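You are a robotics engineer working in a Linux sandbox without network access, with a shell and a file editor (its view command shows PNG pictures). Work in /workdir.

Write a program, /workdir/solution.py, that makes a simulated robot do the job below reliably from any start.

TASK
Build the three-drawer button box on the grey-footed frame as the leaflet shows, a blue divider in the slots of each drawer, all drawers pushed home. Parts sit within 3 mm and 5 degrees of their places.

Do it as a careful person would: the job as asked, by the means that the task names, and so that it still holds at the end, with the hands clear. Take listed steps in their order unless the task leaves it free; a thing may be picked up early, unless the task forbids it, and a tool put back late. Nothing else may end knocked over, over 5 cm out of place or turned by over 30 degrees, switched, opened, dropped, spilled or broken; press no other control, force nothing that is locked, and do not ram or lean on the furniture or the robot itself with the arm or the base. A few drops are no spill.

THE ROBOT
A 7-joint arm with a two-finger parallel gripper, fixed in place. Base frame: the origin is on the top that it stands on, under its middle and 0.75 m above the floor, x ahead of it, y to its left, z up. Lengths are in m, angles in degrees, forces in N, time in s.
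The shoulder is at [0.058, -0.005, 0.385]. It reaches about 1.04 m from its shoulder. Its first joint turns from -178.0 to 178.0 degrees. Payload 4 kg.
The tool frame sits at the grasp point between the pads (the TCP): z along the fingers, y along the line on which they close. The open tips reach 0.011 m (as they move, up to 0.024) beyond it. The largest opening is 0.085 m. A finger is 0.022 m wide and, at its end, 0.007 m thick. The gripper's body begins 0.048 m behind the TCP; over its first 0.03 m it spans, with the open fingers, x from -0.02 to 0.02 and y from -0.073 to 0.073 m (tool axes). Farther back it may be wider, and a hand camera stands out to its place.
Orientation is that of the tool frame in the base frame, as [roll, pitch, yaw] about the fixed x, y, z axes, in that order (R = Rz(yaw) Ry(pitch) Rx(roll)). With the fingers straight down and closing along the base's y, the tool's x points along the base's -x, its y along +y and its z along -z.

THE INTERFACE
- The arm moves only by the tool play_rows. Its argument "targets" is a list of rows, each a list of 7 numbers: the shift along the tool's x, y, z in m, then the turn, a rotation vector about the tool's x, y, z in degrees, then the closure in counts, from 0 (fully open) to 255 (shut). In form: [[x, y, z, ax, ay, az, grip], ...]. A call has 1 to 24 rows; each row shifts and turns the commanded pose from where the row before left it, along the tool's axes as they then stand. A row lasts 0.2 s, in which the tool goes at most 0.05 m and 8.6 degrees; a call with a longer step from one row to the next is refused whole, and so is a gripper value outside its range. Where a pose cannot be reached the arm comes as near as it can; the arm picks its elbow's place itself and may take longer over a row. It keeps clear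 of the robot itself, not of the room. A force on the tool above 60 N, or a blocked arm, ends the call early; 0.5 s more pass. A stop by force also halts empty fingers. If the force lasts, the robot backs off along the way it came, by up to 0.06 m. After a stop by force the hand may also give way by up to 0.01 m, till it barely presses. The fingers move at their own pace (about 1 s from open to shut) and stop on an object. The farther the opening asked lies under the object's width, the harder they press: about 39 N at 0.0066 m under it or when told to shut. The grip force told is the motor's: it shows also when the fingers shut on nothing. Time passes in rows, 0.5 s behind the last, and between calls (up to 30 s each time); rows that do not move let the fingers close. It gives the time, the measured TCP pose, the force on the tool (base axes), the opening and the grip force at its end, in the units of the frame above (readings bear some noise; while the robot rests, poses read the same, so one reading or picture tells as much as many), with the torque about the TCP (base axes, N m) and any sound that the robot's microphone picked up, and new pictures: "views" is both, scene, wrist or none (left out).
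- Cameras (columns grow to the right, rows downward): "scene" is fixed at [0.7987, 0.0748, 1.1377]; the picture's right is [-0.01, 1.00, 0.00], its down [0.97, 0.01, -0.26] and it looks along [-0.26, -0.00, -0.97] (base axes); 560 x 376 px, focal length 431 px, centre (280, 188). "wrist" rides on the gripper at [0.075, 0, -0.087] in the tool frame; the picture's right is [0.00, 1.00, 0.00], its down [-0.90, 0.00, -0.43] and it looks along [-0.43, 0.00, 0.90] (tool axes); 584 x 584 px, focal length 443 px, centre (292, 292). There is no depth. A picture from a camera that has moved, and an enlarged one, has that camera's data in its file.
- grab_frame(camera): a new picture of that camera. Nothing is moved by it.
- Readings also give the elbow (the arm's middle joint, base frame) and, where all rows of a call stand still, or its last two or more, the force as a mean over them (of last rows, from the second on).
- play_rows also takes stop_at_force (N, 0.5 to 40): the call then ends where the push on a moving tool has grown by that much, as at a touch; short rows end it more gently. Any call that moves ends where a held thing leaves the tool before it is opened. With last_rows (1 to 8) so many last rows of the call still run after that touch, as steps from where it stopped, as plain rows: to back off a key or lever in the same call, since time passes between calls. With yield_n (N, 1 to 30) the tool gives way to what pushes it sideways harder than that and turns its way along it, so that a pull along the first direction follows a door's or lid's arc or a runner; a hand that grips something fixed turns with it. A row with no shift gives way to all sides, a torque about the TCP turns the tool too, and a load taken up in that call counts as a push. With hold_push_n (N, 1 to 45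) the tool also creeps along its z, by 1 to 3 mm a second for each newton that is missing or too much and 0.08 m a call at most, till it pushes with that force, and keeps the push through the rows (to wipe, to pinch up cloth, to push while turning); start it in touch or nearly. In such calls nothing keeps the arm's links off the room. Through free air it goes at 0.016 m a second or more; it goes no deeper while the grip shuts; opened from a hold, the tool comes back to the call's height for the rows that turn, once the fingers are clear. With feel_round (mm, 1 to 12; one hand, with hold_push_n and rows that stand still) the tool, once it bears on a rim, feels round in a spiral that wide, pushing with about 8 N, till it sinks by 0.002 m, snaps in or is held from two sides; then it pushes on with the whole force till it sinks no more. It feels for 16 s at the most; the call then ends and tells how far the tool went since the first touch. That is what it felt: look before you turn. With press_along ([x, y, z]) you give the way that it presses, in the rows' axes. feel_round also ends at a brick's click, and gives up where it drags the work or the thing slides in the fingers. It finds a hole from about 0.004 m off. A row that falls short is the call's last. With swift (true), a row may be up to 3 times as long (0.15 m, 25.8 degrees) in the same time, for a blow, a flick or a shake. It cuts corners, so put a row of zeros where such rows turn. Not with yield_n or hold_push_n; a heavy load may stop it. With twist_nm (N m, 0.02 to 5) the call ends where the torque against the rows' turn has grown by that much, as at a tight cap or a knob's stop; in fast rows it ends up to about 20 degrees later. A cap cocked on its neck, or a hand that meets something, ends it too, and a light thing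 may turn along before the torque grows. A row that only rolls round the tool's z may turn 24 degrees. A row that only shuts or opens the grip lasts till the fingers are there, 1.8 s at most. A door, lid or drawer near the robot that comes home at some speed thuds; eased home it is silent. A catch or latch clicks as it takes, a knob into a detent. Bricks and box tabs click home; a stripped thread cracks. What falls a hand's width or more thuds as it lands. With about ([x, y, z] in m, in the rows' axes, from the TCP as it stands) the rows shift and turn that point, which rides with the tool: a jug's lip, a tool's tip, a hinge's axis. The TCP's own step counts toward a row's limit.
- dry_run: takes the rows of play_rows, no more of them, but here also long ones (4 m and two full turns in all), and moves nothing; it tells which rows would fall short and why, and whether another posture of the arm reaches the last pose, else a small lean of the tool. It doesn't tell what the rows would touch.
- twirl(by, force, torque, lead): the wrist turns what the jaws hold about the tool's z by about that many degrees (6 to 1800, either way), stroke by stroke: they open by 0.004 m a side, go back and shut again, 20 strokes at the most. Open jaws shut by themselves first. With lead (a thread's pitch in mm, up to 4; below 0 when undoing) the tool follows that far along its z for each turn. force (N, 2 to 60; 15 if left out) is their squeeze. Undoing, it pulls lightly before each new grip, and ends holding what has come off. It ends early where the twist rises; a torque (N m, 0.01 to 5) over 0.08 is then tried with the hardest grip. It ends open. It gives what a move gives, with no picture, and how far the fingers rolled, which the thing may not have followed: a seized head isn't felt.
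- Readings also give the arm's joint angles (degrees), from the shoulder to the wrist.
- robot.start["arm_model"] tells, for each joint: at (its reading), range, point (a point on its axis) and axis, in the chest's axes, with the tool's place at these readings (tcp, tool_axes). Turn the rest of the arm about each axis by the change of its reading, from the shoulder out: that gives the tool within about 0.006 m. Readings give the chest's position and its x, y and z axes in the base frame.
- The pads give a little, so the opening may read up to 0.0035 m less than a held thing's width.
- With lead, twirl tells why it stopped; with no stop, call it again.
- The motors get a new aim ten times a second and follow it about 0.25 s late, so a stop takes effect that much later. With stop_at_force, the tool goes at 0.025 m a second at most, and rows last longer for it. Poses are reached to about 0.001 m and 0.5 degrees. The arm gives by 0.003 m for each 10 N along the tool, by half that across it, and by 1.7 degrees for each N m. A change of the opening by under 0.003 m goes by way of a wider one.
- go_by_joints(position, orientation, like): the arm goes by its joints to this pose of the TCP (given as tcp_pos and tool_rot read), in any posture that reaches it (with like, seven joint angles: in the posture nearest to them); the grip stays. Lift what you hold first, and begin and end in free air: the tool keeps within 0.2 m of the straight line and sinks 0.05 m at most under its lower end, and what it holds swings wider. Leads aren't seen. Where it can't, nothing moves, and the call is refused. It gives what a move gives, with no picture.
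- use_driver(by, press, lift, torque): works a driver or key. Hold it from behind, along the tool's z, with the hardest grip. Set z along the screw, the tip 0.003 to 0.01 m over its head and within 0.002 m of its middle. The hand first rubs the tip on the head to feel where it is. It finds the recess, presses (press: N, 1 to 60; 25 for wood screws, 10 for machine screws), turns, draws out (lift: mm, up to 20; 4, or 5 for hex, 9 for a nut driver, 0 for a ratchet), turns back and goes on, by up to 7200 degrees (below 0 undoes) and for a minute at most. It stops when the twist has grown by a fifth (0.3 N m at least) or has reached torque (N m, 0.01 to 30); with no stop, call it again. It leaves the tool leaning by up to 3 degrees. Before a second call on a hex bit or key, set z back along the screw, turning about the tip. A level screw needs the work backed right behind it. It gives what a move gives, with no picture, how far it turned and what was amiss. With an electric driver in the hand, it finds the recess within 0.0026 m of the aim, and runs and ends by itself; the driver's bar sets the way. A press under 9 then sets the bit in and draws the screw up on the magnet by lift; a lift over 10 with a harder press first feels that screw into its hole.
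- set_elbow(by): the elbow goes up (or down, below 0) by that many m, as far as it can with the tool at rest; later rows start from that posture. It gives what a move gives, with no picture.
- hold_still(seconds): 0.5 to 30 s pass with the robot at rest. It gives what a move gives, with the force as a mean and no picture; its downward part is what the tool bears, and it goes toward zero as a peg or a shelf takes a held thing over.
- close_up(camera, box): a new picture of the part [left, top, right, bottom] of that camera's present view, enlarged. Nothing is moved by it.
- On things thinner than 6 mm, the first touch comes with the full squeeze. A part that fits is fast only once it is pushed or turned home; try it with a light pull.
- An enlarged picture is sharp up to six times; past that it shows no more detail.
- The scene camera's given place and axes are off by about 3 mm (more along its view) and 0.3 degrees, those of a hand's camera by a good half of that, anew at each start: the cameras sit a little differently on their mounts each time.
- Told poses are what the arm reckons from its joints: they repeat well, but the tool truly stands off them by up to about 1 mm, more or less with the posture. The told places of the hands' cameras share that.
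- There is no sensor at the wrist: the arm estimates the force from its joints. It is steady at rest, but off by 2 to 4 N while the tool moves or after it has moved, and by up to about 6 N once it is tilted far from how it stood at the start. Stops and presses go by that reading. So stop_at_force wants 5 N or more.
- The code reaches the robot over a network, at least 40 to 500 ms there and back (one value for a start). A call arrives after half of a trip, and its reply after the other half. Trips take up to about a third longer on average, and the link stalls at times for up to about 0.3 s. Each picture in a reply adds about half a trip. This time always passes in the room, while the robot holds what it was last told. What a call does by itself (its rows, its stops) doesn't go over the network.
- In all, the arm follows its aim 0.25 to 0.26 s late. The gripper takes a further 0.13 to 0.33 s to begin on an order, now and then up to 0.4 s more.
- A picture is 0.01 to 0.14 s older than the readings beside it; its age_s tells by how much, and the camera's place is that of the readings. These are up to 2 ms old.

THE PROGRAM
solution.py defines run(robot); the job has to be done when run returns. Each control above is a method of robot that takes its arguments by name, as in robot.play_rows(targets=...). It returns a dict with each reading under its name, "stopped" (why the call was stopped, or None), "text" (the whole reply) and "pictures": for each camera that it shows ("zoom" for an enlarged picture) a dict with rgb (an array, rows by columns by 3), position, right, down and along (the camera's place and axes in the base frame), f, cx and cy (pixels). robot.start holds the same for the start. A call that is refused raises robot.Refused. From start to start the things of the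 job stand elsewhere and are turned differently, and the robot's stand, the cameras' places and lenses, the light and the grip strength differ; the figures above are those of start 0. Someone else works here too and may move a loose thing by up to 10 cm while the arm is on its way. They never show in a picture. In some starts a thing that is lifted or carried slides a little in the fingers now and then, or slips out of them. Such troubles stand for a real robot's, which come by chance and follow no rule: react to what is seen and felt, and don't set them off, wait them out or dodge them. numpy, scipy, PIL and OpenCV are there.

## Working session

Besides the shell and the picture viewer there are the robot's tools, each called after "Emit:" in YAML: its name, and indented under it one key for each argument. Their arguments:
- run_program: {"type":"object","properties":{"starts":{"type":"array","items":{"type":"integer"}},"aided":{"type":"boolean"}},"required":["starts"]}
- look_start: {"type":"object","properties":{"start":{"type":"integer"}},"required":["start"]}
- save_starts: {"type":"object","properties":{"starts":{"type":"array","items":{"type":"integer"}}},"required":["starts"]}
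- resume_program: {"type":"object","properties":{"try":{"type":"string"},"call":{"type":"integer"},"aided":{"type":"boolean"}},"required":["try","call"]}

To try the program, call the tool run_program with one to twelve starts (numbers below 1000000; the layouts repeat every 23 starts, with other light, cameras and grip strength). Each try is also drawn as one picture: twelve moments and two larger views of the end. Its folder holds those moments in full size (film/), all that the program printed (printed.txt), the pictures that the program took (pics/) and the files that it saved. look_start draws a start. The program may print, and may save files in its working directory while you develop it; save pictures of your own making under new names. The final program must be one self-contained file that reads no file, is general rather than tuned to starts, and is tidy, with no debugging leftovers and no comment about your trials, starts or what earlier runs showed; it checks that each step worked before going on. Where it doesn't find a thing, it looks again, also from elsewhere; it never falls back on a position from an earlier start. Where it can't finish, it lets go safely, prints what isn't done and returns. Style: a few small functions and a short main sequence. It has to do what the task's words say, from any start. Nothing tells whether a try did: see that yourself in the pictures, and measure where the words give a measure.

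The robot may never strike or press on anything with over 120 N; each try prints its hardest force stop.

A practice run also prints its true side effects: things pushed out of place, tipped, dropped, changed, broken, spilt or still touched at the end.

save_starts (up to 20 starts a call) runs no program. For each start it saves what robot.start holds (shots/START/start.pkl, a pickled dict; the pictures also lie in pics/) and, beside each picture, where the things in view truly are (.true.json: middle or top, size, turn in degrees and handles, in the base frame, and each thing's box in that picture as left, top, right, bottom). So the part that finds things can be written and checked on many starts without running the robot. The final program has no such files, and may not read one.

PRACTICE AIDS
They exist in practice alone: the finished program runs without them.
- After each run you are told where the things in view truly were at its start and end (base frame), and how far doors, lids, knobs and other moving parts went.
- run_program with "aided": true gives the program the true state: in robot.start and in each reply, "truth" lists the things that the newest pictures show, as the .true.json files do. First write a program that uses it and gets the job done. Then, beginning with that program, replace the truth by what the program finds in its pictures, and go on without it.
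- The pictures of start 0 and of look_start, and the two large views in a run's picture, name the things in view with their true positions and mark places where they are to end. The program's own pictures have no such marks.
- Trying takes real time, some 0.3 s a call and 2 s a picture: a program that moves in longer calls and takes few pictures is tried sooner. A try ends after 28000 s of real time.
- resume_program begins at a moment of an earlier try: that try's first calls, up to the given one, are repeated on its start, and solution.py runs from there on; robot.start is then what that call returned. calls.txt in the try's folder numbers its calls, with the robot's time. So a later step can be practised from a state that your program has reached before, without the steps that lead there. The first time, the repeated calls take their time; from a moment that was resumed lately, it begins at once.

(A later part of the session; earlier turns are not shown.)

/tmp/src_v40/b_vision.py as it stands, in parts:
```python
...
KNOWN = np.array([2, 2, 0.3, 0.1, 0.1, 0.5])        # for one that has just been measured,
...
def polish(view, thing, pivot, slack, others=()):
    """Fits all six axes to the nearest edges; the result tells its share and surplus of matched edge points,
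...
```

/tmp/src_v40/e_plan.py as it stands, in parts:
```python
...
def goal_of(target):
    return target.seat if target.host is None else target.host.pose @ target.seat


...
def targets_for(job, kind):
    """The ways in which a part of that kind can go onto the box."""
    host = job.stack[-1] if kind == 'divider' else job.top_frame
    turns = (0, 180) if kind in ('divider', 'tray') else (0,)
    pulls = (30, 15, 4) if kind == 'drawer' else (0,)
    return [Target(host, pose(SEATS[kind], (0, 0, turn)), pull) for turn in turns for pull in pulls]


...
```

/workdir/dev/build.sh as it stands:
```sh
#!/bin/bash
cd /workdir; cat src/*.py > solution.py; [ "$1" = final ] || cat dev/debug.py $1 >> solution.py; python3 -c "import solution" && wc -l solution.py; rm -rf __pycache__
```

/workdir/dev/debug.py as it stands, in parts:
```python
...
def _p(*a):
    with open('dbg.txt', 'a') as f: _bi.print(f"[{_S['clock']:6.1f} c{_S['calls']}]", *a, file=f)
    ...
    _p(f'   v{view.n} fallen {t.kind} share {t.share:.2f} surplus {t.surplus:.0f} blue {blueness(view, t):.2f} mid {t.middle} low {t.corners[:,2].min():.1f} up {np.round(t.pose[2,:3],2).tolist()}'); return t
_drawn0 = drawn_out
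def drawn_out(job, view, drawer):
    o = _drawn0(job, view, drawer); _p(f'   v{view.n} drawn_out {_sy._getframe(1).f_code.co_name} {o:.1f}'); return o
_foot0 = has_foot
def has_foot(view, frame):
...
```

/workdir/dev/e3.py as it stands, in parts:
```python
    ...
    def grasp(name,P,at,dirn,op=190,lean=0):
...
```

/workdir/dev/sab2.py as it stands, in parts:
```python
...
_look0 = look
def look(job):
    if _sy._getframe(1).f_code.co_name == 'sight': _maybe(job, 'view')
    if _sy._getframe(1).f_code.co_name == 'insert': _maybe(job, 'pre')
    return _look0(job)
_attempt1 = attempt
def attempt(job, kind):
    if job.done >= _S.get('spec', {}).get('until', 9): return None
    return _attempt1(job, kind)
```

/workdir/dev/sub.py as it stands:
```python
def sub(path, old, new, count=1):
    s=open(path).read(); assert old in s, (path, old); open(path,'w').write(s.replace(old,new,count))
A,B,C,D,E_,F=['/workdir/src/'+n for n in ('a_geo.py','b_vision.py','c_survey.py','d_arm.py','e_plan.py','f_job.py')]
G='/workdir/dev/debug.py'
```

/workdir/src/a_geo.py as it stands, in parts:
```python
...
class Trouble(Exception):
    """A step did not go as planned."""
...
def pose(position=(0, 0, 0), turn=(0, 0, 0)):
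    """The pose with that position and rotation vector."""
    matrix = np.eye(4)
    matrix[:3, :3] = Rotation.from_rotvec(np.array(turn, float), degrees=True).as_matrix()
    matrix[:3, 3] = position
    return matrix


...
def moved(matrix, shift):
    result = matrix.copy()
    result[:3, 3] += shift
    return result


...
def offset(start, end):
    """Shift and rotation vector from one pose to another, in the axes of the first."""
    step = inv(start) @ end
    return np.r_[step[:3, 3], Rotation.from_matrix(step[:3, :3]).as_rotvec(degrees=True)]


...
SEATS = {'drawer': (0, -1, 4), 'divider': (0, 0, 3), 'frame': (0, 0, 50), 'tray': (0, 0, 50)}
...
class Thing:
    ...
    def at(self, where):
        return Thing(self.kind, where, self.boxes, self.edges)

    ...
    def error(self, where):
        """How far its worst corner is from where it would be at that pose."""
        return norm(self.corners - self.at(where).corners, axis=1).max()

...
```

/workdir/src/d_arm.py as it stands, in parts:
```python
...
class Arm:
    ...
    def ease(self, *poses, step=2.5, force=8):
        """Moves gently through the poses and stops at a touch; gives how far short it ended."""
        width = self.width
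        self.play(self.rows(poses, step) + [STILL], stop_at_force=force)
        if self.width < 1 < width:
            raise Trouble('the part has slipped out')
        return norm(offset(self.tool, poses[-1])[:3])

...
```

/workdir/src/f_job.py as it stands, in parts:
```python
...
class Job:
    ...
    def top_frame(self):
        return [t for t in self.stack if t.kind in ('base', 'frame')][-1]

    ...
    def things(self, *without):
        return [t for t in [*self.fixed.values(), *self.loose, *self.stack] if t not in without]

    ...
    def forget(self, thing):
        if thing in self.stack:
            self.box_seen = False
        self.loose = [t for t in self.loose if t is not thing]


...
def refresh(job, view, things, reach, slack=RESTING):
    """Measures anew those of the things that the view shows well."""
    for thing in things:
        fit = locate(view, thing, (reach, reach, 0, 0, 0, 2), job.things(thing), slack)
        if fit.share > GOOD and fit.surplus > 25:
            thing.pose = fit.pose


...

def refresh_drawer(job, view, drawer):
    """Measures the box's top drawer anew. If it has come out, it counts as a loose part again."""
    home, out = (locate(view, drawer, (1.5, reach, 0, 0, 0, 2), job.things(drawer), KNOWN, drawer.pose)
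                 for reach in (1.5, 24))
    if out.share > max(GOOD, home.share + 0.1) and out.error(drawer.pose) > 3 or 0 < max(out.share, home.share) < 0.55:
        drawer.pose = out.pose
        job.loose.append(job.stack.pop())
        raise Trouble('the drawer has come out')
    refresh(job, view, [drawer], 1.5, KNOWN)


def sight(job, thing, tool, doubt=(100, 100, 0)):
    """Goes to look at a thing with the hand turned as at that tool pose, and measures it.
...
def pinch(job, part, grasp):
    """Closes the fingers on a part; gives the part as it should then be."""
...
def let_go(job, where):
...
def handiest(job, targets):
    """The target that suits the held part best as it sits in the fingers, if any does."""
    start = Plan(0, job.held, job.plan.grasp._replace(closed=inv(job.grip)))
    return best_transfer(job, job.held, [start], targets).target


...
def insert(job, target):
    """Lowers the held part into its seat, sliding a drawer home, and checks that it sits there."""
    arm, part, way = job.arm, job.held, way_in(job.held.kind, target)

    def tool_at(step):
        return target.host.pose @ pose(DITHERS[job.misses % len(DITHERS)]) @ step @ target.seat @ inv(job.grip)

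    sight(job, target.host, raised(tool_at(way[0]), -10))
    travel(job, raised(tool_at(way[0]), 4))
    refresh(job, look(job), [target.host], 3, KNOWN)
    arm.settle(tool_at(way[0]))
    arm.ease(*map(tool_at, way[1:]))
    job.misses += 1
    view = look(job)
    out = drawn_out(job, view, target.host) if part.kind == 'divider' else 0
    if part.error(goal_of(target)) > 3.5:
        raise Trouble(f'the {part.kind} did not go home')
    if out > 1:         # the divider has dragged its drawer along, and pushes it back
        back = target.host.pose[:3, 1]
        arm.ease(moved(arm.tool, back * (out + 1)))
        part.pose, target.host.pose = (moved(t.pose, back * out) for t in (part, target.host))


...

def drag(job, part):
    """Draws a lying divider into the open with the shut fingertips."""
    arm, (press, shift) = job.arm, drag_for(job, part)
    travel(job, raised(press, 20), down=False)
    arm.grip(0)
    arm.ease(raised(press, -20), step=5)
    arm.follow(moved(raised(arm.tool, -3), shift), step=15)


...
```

```bash
cd /workdir; grep -h -B4 -A1 "drawn_out insert -[12]\|drawn_out insert 1" runs/043_*/printed.txt | cut -c1-170; echo; grep -B9 -A3 "did not go home" runs/043_start30/printed.txt | cut -c1-170; echo;  grep -B7 -A12 "did not close" runs/043_start51/printed.txt | cut -c1-190
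```

```text
[ 135.0 c60]    ease 47 left [ 0.2  0.1 -0.5] [ 0.1  0.3 -0.3] F [-0.8, 3.5, 3.2]
[ 136.1 c61]    v19 in_hand divider share 0.97 n 105 d [-0. -0. -0.] [-0.74, -0.0, -0.09]  [182.5 533.5 201. ]
[ 136.1 c61]    v19 refresh base share 0.94 n 247 d [0.1 0.7 0. ] [-0.02, 0.02, -0.04] [360.7 119.1   7.1] yaw 36.14 tilt -0.22,-0.15
[ 136.1 c61]    v19 refresh drawer share 0.89 n 136 d [-0.1  3.1 -0.1] [-0.01, 0.02, -0.11] [359.1 119.8  11. ] yaw 36.15 tilt -0.15,-0.19
[ 136.1 c61]    v19 drawn_out insert -2.5
[ 136.1 c61]    insert error divider 2.7 [ 0.4 -2.6 -0.5] [-0.3 -0.8 -0.1]
--
[ 475.1 c231]    ease 47 left [ 0.3 -0.2 -1.1] [ 0.1 -0.4 -0.2] F [0.4, -0.1, 1.7]
[ 476.2 c232]    v53 in_hand divider share 0.97 n 102 d [-0.  -0.3 -0. ] [-0.21, 0.0, 0.32]  [211.5   nan 220. ]
[ 476.2 c232]    v53 refresh frame share 0.71 n 126 d [-0.5 -0.2 -0.3] [-0.08, -0.01, -0.21] [274.6 316.8 107.1] yaw -71.67 tilt 0.21,0.01
[ 476.2 c232]    v53 refresh drawer share 0.98 n 129 d [-0.7  0.  -0.1] [-0.1, 0.06, -0.12] [274.5 317.3 111. ] yaw -71.67 tilt 0.12,-0.08
[ 476.2 c232]    v53 drawn_out insert -1.0
[ 476.2 c232]    insert error divider 1.2 [0.3 0.9 0.2] [ 0.5 -0.5 -0.2]
--
[ 110.6 c58]    ease 47 left [ 0.3  0.  -0.8] [-0.2 -0.1 -0.1] F [-0.4, 0.1, -0.2]
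[ 111.4 c59]    v19 in_hand divider share 0.99 n 103 d [-0.  -0.1  0. ] [-0.08, -0.0, -0.09]  [234.5 505.5 243. ]
[ 111.4 c59]    v19 refresh base share 0.81 n 88 d [-0.1  2.  -0.2] [-0.03, 0.01, -0.78] [616.2 125.6   7.5] yaw 5.26 tilt 0.07,-0.15
[ 111.4 c59]    v19 refresh drawer share 0.80 n 221 d [-0.1  0.4 -0.2] [0.04, 0.04, 0.07] [616.4 123.1  11.4] yaw 6.09 tilt 0.04,-0.03
[ 111.4 c59]    v19 drawn_out insert 1.6
[ 111.4 c59]    insert error divider 0.4 [-0.   0.2 -0.1] [-0.1 -0.2 -0.1]
--
[ 268.2 c150]    ease 47 left [ 0.   0.3 -1.1] [-0.1  0.1  0. ] F [-0.5, -0.4, 2.4]
[ 269.0 c151]    v40 in_hand divider share 0.92 n 154 d [ 0. -0.  0.] [0.05, 0.0, -0.06]  [241.5 503.5 250. ]
[ 269.0 c151]    v40 refresh frame share 0.97 n 99 d [-0.  -0.8 -0.1] [-0.03, -0.0, 0.1] [616.  123.1  57.6] yaw 6.00 tilt -0.05,-0.20
[ 269.0 c151]    v40 refresh drawer share 0.85 n 119 d [-0.5  0.1  0.2] [-0.02, 0.05, 0.01] [615.1 123.1  61.5] yaw 5.88 tilt -0.20,-0.04
[ 269.0 c151]    v40 drawn_out insert -1.1
[ 269.0 c151]    insert error divider 0.6 [-0.4 -0.1 -0. ] [ 0.1 -0.1  0.1]
--
[ 571.6 c316]    ease 47 left [-0.6  0.4 -1.5] [ 0.2 -0.2 -0.2] F [-1.7, -0.5, 3.0]
[ 572.4 c317]    v70 in_hand divider share 0.81 n 119 d [0. 0. 0.] [0.05, 0.0, -0.1]  [192.5 535.5 201. ]
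[ 572.4 c317]    v70 refresh frame share 0.67 n 165 d [ 0.2  0.3 -0.1] [-0.09, 0.01, -0.04] [616.4 125.  107.5] yaw 6.01 tilt 0.18,-0.19
[ 572.4 c317]    v70 refresh drawer share 0.88 n 142 d [ 0.3  2.9 -0.1] [0.01, 0.03, 0.06] [617.1 126.7 111.4] yaw 6.01 tilt 0.06,-0.08
[ 572.4 c317]    v70 drawn_out insert -2.5
[ 572.4 c317]    insert error divider 2.7 [ 0.5 -2.4  0.5] [ 0.2 -0.2 -0.1]
--
[ 461.0 c241]    ease 47 left [-0.2 -0.1 -2. ] [-0.2 -0.  -0.1] F [-1.6, -1.7, 6.5]
[ 461.8 c242]    v55 in_hand divider share 0.93 n 83 d [ 0. -0.  0.] [0.02, 0.0, 0.02]  [237.5 507.5   nan]
[ 461.8 c242]    v55 refresh frame share 0.95 n 125 d [ 0.1 -1.2  0.1] [-0.18, 0.0, -0.06] [383.8 142.8 107. ] yaw -51.20 tilt -0.00,-0.24
[ 461.8 c242]    v55 refresh drawer share 0.76 n 112 d [ 0.2 -0.   0.1] [0.02, -0.04, 0.03] [383.8 143.6 111. ] yaw -51.08 tilt 0.13,0.02
[ 461.8 c242]    v55 drawn_out insert -1.4
[ 461.8 c242]    insert error divider 1.5 [ 0.4 -1.   0.9] [ 0.  -0.2 -0.2]

[ 642.9 c323]    v77 in_hand divider share 0.94 n 130 d [-0. -0.  0.] [0.03, -0.0, 0.02]  [160.5 522.5 190. ]
[ 642.9 c323]    v77 refresh drawer share 1.00 n 179 d [-0.3 -0.1  0.1] [-0.03, 0.01, -0.02] [440.1  36.2 111.5] yaw -118.42 tilt -0.04,0.00
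[ 652.9 c327]    STOP stopped in row 24: the force on the tool changed by as much  [-0.3, -0.7, 2.0] [0.4408, 0.0357, 0.1617] [24.0, 33.5, 26.4, 118.5, -27.0, 33.6, -7.1]
[ 652.9 c327]    ease 47 left [-0.2  0.2 -6.9] [-0.3 -0.2 -0.2] F [-0.3, -0.7, 2.0]
[ 653.8 c328]    v78 in_hand divider share 0.96 n 101 d [-0.1  0.   3.4] [0.46, 1.21, -0.08] SLID [187.5 520.5 243. ]
[ 653.8 c328]    v78 refresh frame share 0.78 n 174 d [-0.4 -0.1 -0. ] [0.06, -0.01, -0.0] [440.4  35.  107.4] yaw -118.40 tilt -0.02,0.07
[ 653.8 c328]    v78 refresh drawer share 0.99 n 134 d [-0.1  0.  -0.1] [0.0, 0.01, 0.02] [440.2  36.2 111.4] yaw -118.40 tilt -0.05,0.00
[ 653.8 c328]    v78 drawn_out insert -0.2
[ 653.8 c328]    insert error divider 4.3 [-0.4  1.9  2.6] [ 1.4  0.8 -0.2]
Step 8: the divider did not go home
[ 653.8 c328] recover put_back False w 2.7
[ 656.3 c329] attempt 7 divider
[ 656.3 c329] insert divider pull 0 misses 1 w 2.7 joints [ 28.2  26.4  31.5 115.3 -20.3  43.3 -13. ]

[ 144.2 c66]    in_place error divider 0.3 [-0.2 -0.1 -0. ] [ 0.  -0.  -0.1]
[ 144.2 c66] attempt 2 frame
[ 144.2 c66] fetch frame [ 370.6 -116.9   -1.3] yaw 136.60 tilt -0.08,0.21 at [-58.   -3.6  42. ] down [-0.2 -0.2 -1. ] roll 0 w 3 dip 0 cost 2.3 joints [  9.6  36.2 -15.1 129.1  28.1  18.3 
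[ 153.2 c70]    v21 sight frame share 0.92 n 417 d [ 0.2 -3.2  0.5] [0.07, -0.06, -0.01] [ 372.7 -114.4   -0.8] yaw 136.59 tilt -0.02,0.28
[ 153.2 c70]    v21 refresh tray share 0.98 n 135 d [-6.6 -6.3 -0.3] [0.11, 0.07, -0.61] [ 264.2 -249.7   -0.3] yaw 125.11 tilt -0.08,0.11
[ 153.2 c70]    fetch error frame 3.3 [ 0.2 -3.2  0.5] [ 0.1 -0.1 -0. ]
[ 159.3 c72]    ease 53 left [-0.8  0.3 -0.7] [ 0.2  0.  -0.1] F [0.0, 0.4, 1.2]
Step 3: the fingers did not close on the frame as they should
[ 161.1 c73] recover put_back False w 0.0
[ 164.0 c75] attempt 2 frame
[ 164.0 c75] survey {'frame': 1}
[ 168.8 c79]    v23 identify frame share 0.00 surplus -inf blue 0.00 n 0 [  88.  -321.1    0. ] yaw -45.00 tilt 0.00,0.00
[ 168.8 c79]    v23 has_foot None
[ 168.8 c80]    v24 identify tray share 0.46 surplus 2 blue 0.00 n 39 [ 301.3 -421.7    0. ] yaw 141.86 tilt 0.07,0.00
[ 168.8 c81]    v25 identify frame share 0.26 surplus -41 blue 0.00 n 269 [ 436.3 -323.2   -0.2] yaw -45.42 tilt 0.03,-0.02
[ 168.8 c81]    v25 has_foot False
[ 168.8 c81]    v25 identify frame share 0.26 surplus -41 blue 0.00 n 269 [ 436.3 -323.2   -0.2] yaw -45.42 tilt 0.04,-0.02
[ 168.8 c82]    v26 identify drawer share 0.28 surplus -19 blue 0.00 n 172 [  82.7 -498.6   -0. ] yaw -135.90 tilt -0.34,-0.00
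[ 168.8 c83]    v27 identify frame share 0.93 surplus 94 blue 0.00 n 208 [462.2 -92.2  -1.2] yaw 134.97 tilt -0.04,0.33
[ 168.8 c83]    v27 has_foot None
```

```bash
cd /workdir; cat > /tmp/e4.py <<'E'
exec(open('/workdir/dev/sub.py').read())
s=open(F).read()
a=s.index('def drawn_out'); b=s.index('def refresh_drawer'); s=s[:a]+s[b:]
a=s.index("    view = look(job)\n    out = drawn_out"); b=s.index('def drag(job')
s=s[:a]+'''    look(job)
    if part.error(goal_of(target)) > 3.5:
        raise Trouble(f'the {part.kind} did not go home')


def confirm(job, part, target):
    """Checks, with a second look if need be, that the part that was let go sits in its place."""
    for _ in range(2):
        view = sight(job, part, job.arm.tool, 0)
        if part.kind in ('drawer', 'divider'):
            refresh(job, view, {job.top_frame, target.host}, 3, KNOWN)
        free, seated = (polish(view, part.at(p), p, KNOWN, job.things(part)) for p in (part.pose, goal_of(target)))
        if seated.share > free.share - 0.05:    # seen nearly edge-on, a part fits several poses alike
            part.pose = seated.pose
        if part.error(goal_of(target)) < 2.8:
            return
    raise Trouble(f'the {part.kind} is not in its place')


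def push_home(job, divider, target):
    """Where a divider has dragged its drawer out a little, pinches it again and pushes the drawer back by it."""
    drawer, tool, back = target.host, inv(job.grip), target.host.pose[:3, 1]
    out = -offset(job.top_frame.pose @ pose(SEATS['drawer']), drawer.pose)[1]
    if out > 1.2:
        pinch(job, divider, job.plan.grasp._replace(opened=tool, closed=tool))
        job.held, drawer.pose = divider, moved(drawer.pose, back * out)
        job.arm.ease(moved(job.arm.tool, back * (out + 1)))
        let_go(job, goal_of(target))
        confirm(job, divider, target)


def install(job):
    """Puts the held part onto the box, in the handiest way that its grip allows."""
    part, target = job.held, handiest(job, targets_for(job, job.held.kind)) or job.plan.target
    insert(job, target)
    let_go(job, part.pose)
    confirm(job, part, target)
    if part.kind == 'divider':
        push_home(job, part, target)
    job.forget(part)
    job.stack.append(part)
    job.misses = 0


'''+s[b:]
open(F,'w').write(s)
sub(G, '''_drawn0 = drawn_out
def drawn_out(job, view, drawer):
    o = _drawn0(job, view, drawer); _p(f'   v{view.n} drawn_out {_sy._getframe(1).f_code.co_name} {o:.1f}'); return o
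''', '''_push0 = push_home
def push_home(job, divider, target):
    out = lambda: -offset(job.top_frame.pose @ pose(SEATS['drawer']), target.host.pose)[1]
    o = out(); _push0(job, divider, target); _p(f'   drawn_out {o:.1f} {out():.1f}')
''')
E
python3 /tmp/e4.py; awk 'length>120' src/*.py; cat dev/sab2.py | head -40
cat > dev/drag.py <<'E'

# practice harness: draws the drawer out by its divider before letting go
_ins1 = insert
def insert(job, target):
    _ins1(job, target)
    if job.held.kind == 'divider':
        d = -target.host.pose[:3, 1] * {1: 3.2, 4: 4.2, 7: 2.8}[job.done]
        job.arm.ease(moved(job.arm.tool, d)); job.held.pose = moved(job.held.pose, d * 0.3)
        _p('LET GO dragged', d)
E
dev/build.sh dev/drag.py
```

```text
# ---- practice only: lets go of chosen parts above the box, to exercise the search and the pick-up there
import json as _js
def _maybe(job, where):
    arm = job.arm
    if 'drops' not in _S:
        spec = _S['spec'] = _js.load(open('/workdir/dev/sab2.json'))
        rng = _S['rng'] = np.random.default_rng(int(arm.robot.start['pictures']['scene']['rgb'].sum()) + spec.get('seed', 0))
        _S['drops'] = {int(s): [str(rng.choice(spec['where'])) for _ in range(spec.get('repeat', 1))] for group, n in spec['groups'] for s in rng.choice(group, n, replace=False)}
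        _p('LET-GO PLAN', _S['drops'])
    todo = _S['drops'].get(job.done)
    if job.held is not None and job.plan.target.host in job.stack and todo and todo[-1] == where:
        todo.pop(); rng = _S['rng']
        turn = [0, 0, 0, *rng.normal(0, 2, 2), rng.normal(0, 3)]; shift = [*rng.normal(0, .004, 2), 0, 0, 0, 0]
        arm.note(arm.robot.play_rows(targets=[[*map(float, np.clip(turn, -4.5, 4.5)), 255]] * 2 + [[*map(float, shift), 255]] + [[*map(float, shift), 225]] * 3)); arm.play([STILL])
        _p('LET GO ON PURPOSE', where, job.held.kind, arm.tool[:3, 3]); raise Trouble('let go on purpose')
_look0 = look
def look(job):
    if _sy._getframe(1).f_code.co_name == 'sight': _maybe(job, 'view')
    if _sy._getframe(1).f_code.co_name == 'insert': _maybe(job, 'pre')
    return _look0(job)
_attempt1 = attempt
def attempt(job, kind):
    if job.done >= _S.get('spec', {}).get('until', 9): return None
    return _attempt1(job, kind)
1702 solution.py
```

Emit:
run_program:
  starts: [44,57]

```text
start 44: the program ran to its end; ended at 521 s after 286 calls; force stops 0; side effects: none; picture: runs/044_start44/film.png
truly, at the start (base frame, m): grey-footed drawer frame middle [0.577, 0.236, 0.033], turned 172.0 degrees; white drawer frame middle [0.748, 0.24, 0.029], turned 93.0 degrees; white drawer frame middle [0.564, 0.399, 0.029], turned 169.0 degrees; white top tray middle [0.973, 0.209, 0.013], turned 43.0 degrees; frosted drawer middle [0.342, 0.156, 0.022], turned 100.0 degrees; blue divider middle [0.245, 0.202, 0.025], turned -180.0 degrees; frosted drawer middle [0.384, 0.367, 0.022], turned -103.0 degrees; blue divider middle [0.205, 0.202, 0.025], turned -180.0 degrees; frosted drawer middle [0.186, 0.375, 0.022], turned 135.0 degrees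; blue divider middle [0.165, 0.202, 0.025], turned -180.0 degrees; leaflet middle [0.459, -0.078, 0.133], turned 172.0 degrees
truly, at the end (base frame, m): grey-footed drawer frame middle [0.577, 0.235, 0.033], turned 172.0 degrees; white drawer frame middle [0.577, 0.237, 0.137], turned 172.0 degrees; white drawer frame middle [0.577, 0.237, 0.087], turned 173.0 degrees; white top tray middle [0.577, 0.237, 0.171], turned -8.0 degrees; frosted drawer middle [0.58, 0.247, 0.084], turned 172.0 degrees; frosted drawer middle [0.579, 0.247, 0.134], turned 172.0 degrees; frosted drawer middle [0.58, 0.247, 0.034], turned 172.0 degrees; leaflet middle [0.459, -0.078, 0.133], turned 172.0 degrees
Step 1: the fingers met something on the way to the drawer
Step 7: the drawer is not where it was

start 57: the program ran to its end; ended at 714 s after 376 calls; force stops 0; side effects: none; picture: runs/044_start57/film.png
truly, at the start (base frame, m): grey-footed drawer frame middle [0.616, 0.125, 0.033], turned 6.0 degrees; white drawer frame middle [0.824, 0.132, 0.029], turned 173.0 degrees; white drawer frame middle [0.693, 0.309, 0.029], turned -135.0 degrees; white top tray middle [0.951, 0.325, 0.013], turned -33.0 degrees; frosted drawer middle [0.436, 0.157, 0.022], turned 3.0 degrees; blue divider middle [0.295, 0.152, 0.025], turned 180.0 degrees; frosted drawer middle [0.485, 0.349, 0.022], turned -178.0 degrees; blue divider middle [0.255, 0.152, 0.025], turned 180.0 degrees; frosted drawer middle [0.257, 0.331, 0.022], turned 118.0 degrees; blue divider middle [0.215, 0.152, 0.025], turned 180.0 degrees
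truly, at the end (base frame, m): grey-footed drawer frame middle [0.616, 0.127, 0.033], turned 6.0 degrees; white drawer frame middle [0.616, 0.126, 0.137], turned 6.0 degrees; white drawer frame middle [0.616, 0.126, 0.087], turned 6.0 degrees; white top tray middle [0.616, 0.126, 0.171], turned 6.0 degrees; frosted drawer middle [0.618, 0.115, 0.134], turned 6.0 degrees; leaflet middle [0.515, -0.119, 0.133], turned -164.0 degrees
Step 4: the drawer has moved in the fingers
Step 5: stopped in row 16: the held thing left the tool; the commanded pose is now the measured one
Step 7: the drawer is not where it was
No divider can be taken as things lie
No divider can be taken as things lie
No divider can be taken as things lie
Step 9: stopped in row 6: the held thing left the tool; the commanded pose is now the measured one
Step 9: stopped in row 9: the held thing left the tool; the commanded pose is now the measured one
```

```bash
cd /workdir; grep -h "drawn_out" runs/044_*/dbg.txt; grep -h -A14 "dragged" runs/044_start44/dbg.txt | head -16 | cut -c1-170; echo; grep -n "^Step\|^No \|attempt\|survey\| fetch [a-z]* \[\|drag \|tip_out\|fallen\|set_down" runs/044_start57/dbg.txt | sed -n 12,80p | cut -c1-220
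```

```text
[ 145.3 c74]    drawn_out 0.3 0.3
[ 297.9 c160]    drawn_out 1.4 0.3
[ 469.6 c255]    drawn_out 1.3 -0.1
[ 123.3 c64]    drawn_out -0.0 -0.0
[ 324.2 c173]    drawn_out 0.3 0.3
[ 609.4 c316]    drawn_out -0.4 -0.4
[ 138.9 c70] LET GO dragged [ 0.4  3.2 -0. ]
[ 138.9 c70] let_go [578.7 239.   14.9] yaw -7.64 tilt 0.23,-0.05 joints [28.1 65.3 -6.7 65.8 20.5 60.1 38.7] ideal [31.6 65.4  0.  64.8  0.  59.  50.6]
[ 145.3 c74]    v21 sight divider share 0.97 n 115 d [-0.4 -0.7 -0.9] [-0.0, -0.04, 0.06] [578.2 238.4  14. ] yaw -7.58 tilt 0.27,-0.06
[ 145.3 c74]    v21 refresh base share 0.93 n 337 d [ 0.1  0.7 -0.2] [0.01, -0.05, -0.04] [577.  237.7   7.3] yaw 172.50 tilt 0.00,0.04
[ 145.3 c74]    v21 refresh drawer share 0.93 n 248 d [0.2 0.4 0. ] [-0.04, -0.08, -0.03] [577.9 238.9  11.2] yaw 172.50 tilt 0.10,0.02
[ 145.3 c74]    confirm error divider 0.3 [ 0.1  0.2 -0.1] [ 0.   0.1 -0.1]
[ 145.3 c74]    drawn_out 0.3 0.3
[ 145.3 c74] attempt 2 frame
[ 145.3 c74] fetch frame [563.9 399.6  -1.3] yaw 169.38 tilt -0.17,-0.09 at [-58.   0.  40.] down [ 0.  0. -1.] roll 0 w 3 dip 0 cost 1.4 joints [24.4 67.5 -7.4 30.1 19. 
[ 151.3 c77]    v22 sight frame share 0.97 n 337 d [-0.2  0.5  0.8] [0.02, 0.01, 0.07] [563.9 399.   -0.6] yaw 169.45 tilt -0.18,-0.08
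[ 151.3 c77]    fetch error frame 1.0 [-0.2  0.5  0.8] [0.  0.  0.1]
[ 157.3 c80]    ease 53 left [-0.5  0.2 -0.2] [ 0.1 -0.1  0. ] F [1.0, -2.7, 2.5]
[ 159.8 c82]    v23 fetch frame share 0.78 n 124 d [-0.   0.1 -0. ] [0.44, -0.0, -0.07] [564.3 399.   -0.2] yaw 169.57 tilt 0.14,-0.07
[ 159.8 c82]    v23 fetch frame share 0.94 n 124 d [-0.6 -0.1  0.6] [0.13, -0.08, 0.02] [564.  398.4  -0.6] yaw 169.54 tilt 0.27,0.00
[ 161.4 c83] insert frame pull 0 misses 0 w 4.0 joints [ 30.8  72.9 -12.   44.7  13.   62.9  39.2]
--

90:[ 190.6 c104] set_down w 3.2
94:[ 207.1 c109] attempt 3 drawer
95:[ 207.1 c109] fetch drawer [249.  326.4  -0.5] yaw 117.67 tilt -0.16,0.07 at [-37.  -56.5  44. ] down [ 0. -0. -1.] roll 0 w 3 dip 0 cost 2.1 joints [ 45.1  47.8  -9.1 114.3  22.7  18.9  44.8]
111:[ 254.1 c134]    v35 fallen drawer share 0.81 surplus 141 blue 0.00 mid [618.1 115.8  83.4] low 61.7 up [-0.0, -0.0, 1.0]
114:[ 254.1 c134] attempt 4 divider
115:[ 254.1 c134] fetch divider [253.8 146.    6. ] yaw -179.96 tilt 0.00,0.00 at [-0.  -3.6 43. ] down [ 0.  -0.3 -1. ] roll 0 w 3 dip 0 cost 4.0 joints [19.4 39.9 11.  88.5 -8.5 49.7  0.1]
122:Step 5: stopped in row 16: the held thing left the tool; the commanded pose is now the measured one
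124:[ 276.6 c145] attempt 4 divider
125:[ 276.6 c145] survey {'divider': 1}
128:[ 280.5 c149]    v38 fallen divider share 0.81 surplus 52 blue 0.89 mid [505.7 133.2 -10.7] low -19.3 up [-0.94, -0.01, -0.34]
129:[ 280.5 c149] fetch divider [213.8 145.9   6. ] yaw -179.96 tilt 0.00,0.00 at [-0.  -7.  43.3] down [ 0.  -0.5 -0.9] roll 0 w 3 dip 0 cost 5.0 joints [25.9 46.4 -3.1 54.4 20.9 88.1 65.4]
150:[ 324.2 c173] attempt 5 frame
151:[ 324.2 c173] fetch frame [823.9 131.3  -0.6] yaw 172.76 tilt -0.26,-0.09 at [58.   3.6 42. ] down [ 0.   0.3 -1. ] roll 0 w 3 dip 0 cost 3.2 joints [26.  62.9 -0.1 52.8 28.9 77.4 60.3]
168:[ 368.6 c201] attempt 6 drawer
169:[ 368.6 c201] fetch drawer [483.9 344.5  -2.8] yaw -177.85 tilt 0.34,-0.22 at [-37.  -56.5  44. ] down [-0.  0. -1.] roll 0 w 3 dip 0 cost 3.2 joints [  30.1   50.6   19.8   68.    -0.6   67.2 -100.2]
175:[ 389.6 c212]    v50 fallen drawer share 0.16 surplus -109 blue 0.00 mid [481.2 349.   21.6] low -27.8 up [0.09, 0.37, 0.93]
176:Step 7: the drawer is not where it was
178:[ 391.3 c213] attempt 6 drawer
179:[ 391.3 c213] survey {'drawer': 1}
181:[ 395.1 c217] fetch drawer [584.2 335.1   0. ] yaw -179.20 tilt -0.00,0.00 at [-37.  -56.5  44. ] down [-0.  0. -1.] roll 0 w 3 dip 0 cost 4.1 joints [ 28.5  42.6 -20.4  79.3  15.2  61.  130.8]
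184:[ 404.0 c220]    v53 fallen drawer share 0.80 surplus 120 blue 0.00 mid [583.9 344.5  21.1] low -0.7 up [-0.0, -0.0, 1.0]
199:[ 450.2 c245]    v58 fallen drawer share 0.83 surplus 104 blue 0.00 mid [617.3 116.4 133. ] low 111.1 up [-0.0, 0.0, 1.0]
202:[ 450.2 c245] attempt 7 divider
203:No divider can be taken as things lie
206:[ 458.8 c248]    v59 fallen divider share 0.97 surplus 105 blue 0.97 mid [508.9 140.8   2.5] low 0.9 up [-1.0, 0.0, -0.0]
208:[ 458.8 c248] attempt 7 divider
209:No divider can be taken as things lie
212:[ 467.0 c251]    v60 fallen divider share 0.98 surplus 105 blue 0.97 mid [508.9 140.5   2.2] low 0.6 up [-1.0, -0.0, -0.0]
214:[ 467.0 c251] drag [508.9 140.5   2.2] up [-1. -0. -0.] along 100
217:[ 485.4 c257] attempt 7 divider
218:[ 485.4 c257] survey {'divider': 1}
221:[ 489.2 c261]    v62 fallen divider share 0.90 surplus 73 blue 0.98 mid [476.7 140.4  -7. ] low -17.7 up [-0.9, 0.02, -0.43]
222:No divider can be taken as things lie
225:[ 502.7 c265]    v63 fallen divider share 0.95 surplus 100 blue 0.97 mid [474.4 140.7   2.4] low 0.7 up [-1.0, -0.0, -0.0]
227:[ 502.7 c265] attempt 7 divider
228:[ 502.7 c265] fetch divider [455.9 136.7   2.4] yaw -137.99 tilt -57.30,-0.08 at [-20.3   0.   19. ] down [-0. -0. -1.] roll 0 w 38 dip 0 cost 12.9 joints [ 27.1  41.6  11.7 117.5 -19.2  22.4  18.7] DETOUR to [286.7 
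231:[ 514.4 c269]    v64 fallen divider share 0.95 surplus 109 blue 0.96 mid [473.7 140.5   2.2] low 0.7 up [-1.0, -0.0, 0.0]
234:[ 529.6 c276] set_down w 38.0
237:[ 543.8 c280] attempt 7 divider
238:[ 543.8 c280] fetch divider [286.7 152.   22.6] yaw -160.00 tilt -57.30,-0.07 at [ 0.  0. 53.] down [-0.7  0.  -0.7] roll 0 w 3 dip 16 cost 10.3 joints [ 31.5  48.5   0.3 136.1   4.2  -4.3  54.5] DETOUR to [444. 156.
241:[ 551.0 c283]    v65 fallen divider share 0.92 surplus 103 blue 0.95 mid [305.9 151.7  19.9] low 18.3 up [-1.0, -0.0, 0.0]
244:[ 561.5 c288] set_down w 3.2
248:[ 568.5 c291] attempt 7 divider
249:[ 568.5 c291] fetch divider [444. 156.   0.] yaw 0.00 tilt 0.00,0.00 at [ 0.  0. 41.] down [ 0. -0. -1.] roll 0 w 3 dip 0 cost 1.2 joints [ 21.6  48.5  -0.5 112.7   1.1  19.1  67. ]
270:[ 609.4 c316] attempt 8 tray
271:[ 609.4 c316] fetch tray [952.5 325.1   0.4] yaw 146.56 tilt -0.04,-0.14 at [58.  29.9 32.7] down [ 0.5  0.5 -0.7] roll 10 w 3 dip 0 cost 14.8 joints [10.4 31.2 -5.6 94.3  4.1 54.8 78. ]
274:[ 616.5 c319]    v71 fallen tray share 0.83 surplus 126 blue 0.00 mid [951.2 325.2  12.6] low -0.5 up [-0.0, -0.0, 1.0]
283:Step 9: stopped in row 6: the held thing left the tool; the commanded pose is now the measured one
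285:[ 634.9 c329] attempt 8 tray
286:[ 634.9 c329] survey {'tray': 1}
288:[ 638.8 c333] fetch tray [779.  137.6   0. ] yaw -179.18 tilt -0.00,0.00 at [-16.4  58.5  34. ] down [ 0.3  0.  -1. ] roll 0 w 3 dip 0 cost 3.7 joints [-17.6  53.2  -9.2  45.6 -34.6  95.1 108.2]
298:Step 9: stopped in row 9: the held thing left the tool; the commanded pose is now the measured one
300:[ 667.0 c347] attempt 8 tray
301:[ 667.0 c347] survey {'tray': 1}
303:[ 670.9 c351] fetch tray [782.  138.5   0. ] yaw -179.42 tilt -0.00,0.00 at [-16.4  58.5  34. ] down [ 0.3  0.  -1. ] roll 0 w 3 dip 0 cost 3.6 joints [ 13.9  45.   15.   49.8 -10.9  71.5   0. ]
```

```bash
cd /workdir && cp -r src /tmp/src_v44 && cat dev/build.sh && wc -l src/*.py && ls runs | tail -20
```

```text
#!/bin/bash
cd /workdir; cat src/*.py > solution.py; [ "$1" = final ] || cat dev/debug.py $1 >> solution.py; python3 -c "import solution" && wc -l solution.py; rm -rf __pycache__
  190 src/a_geo.py
  181 src/b_vision.py
  212 src/c_survey.py
  178 src/d_arm.py
  295 src/e_plan.py
  519 src/f_job.py
 1575 total
041_start51
041_start52
041_start53
041_start54
042_start44
042_start45
042_start46
042_start47
042_start51
042_start54
043_start30
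043_start35
043_start51
043_start55
043_start56
043_start57
043_start58
043_start59
044_start44
044_start57
```

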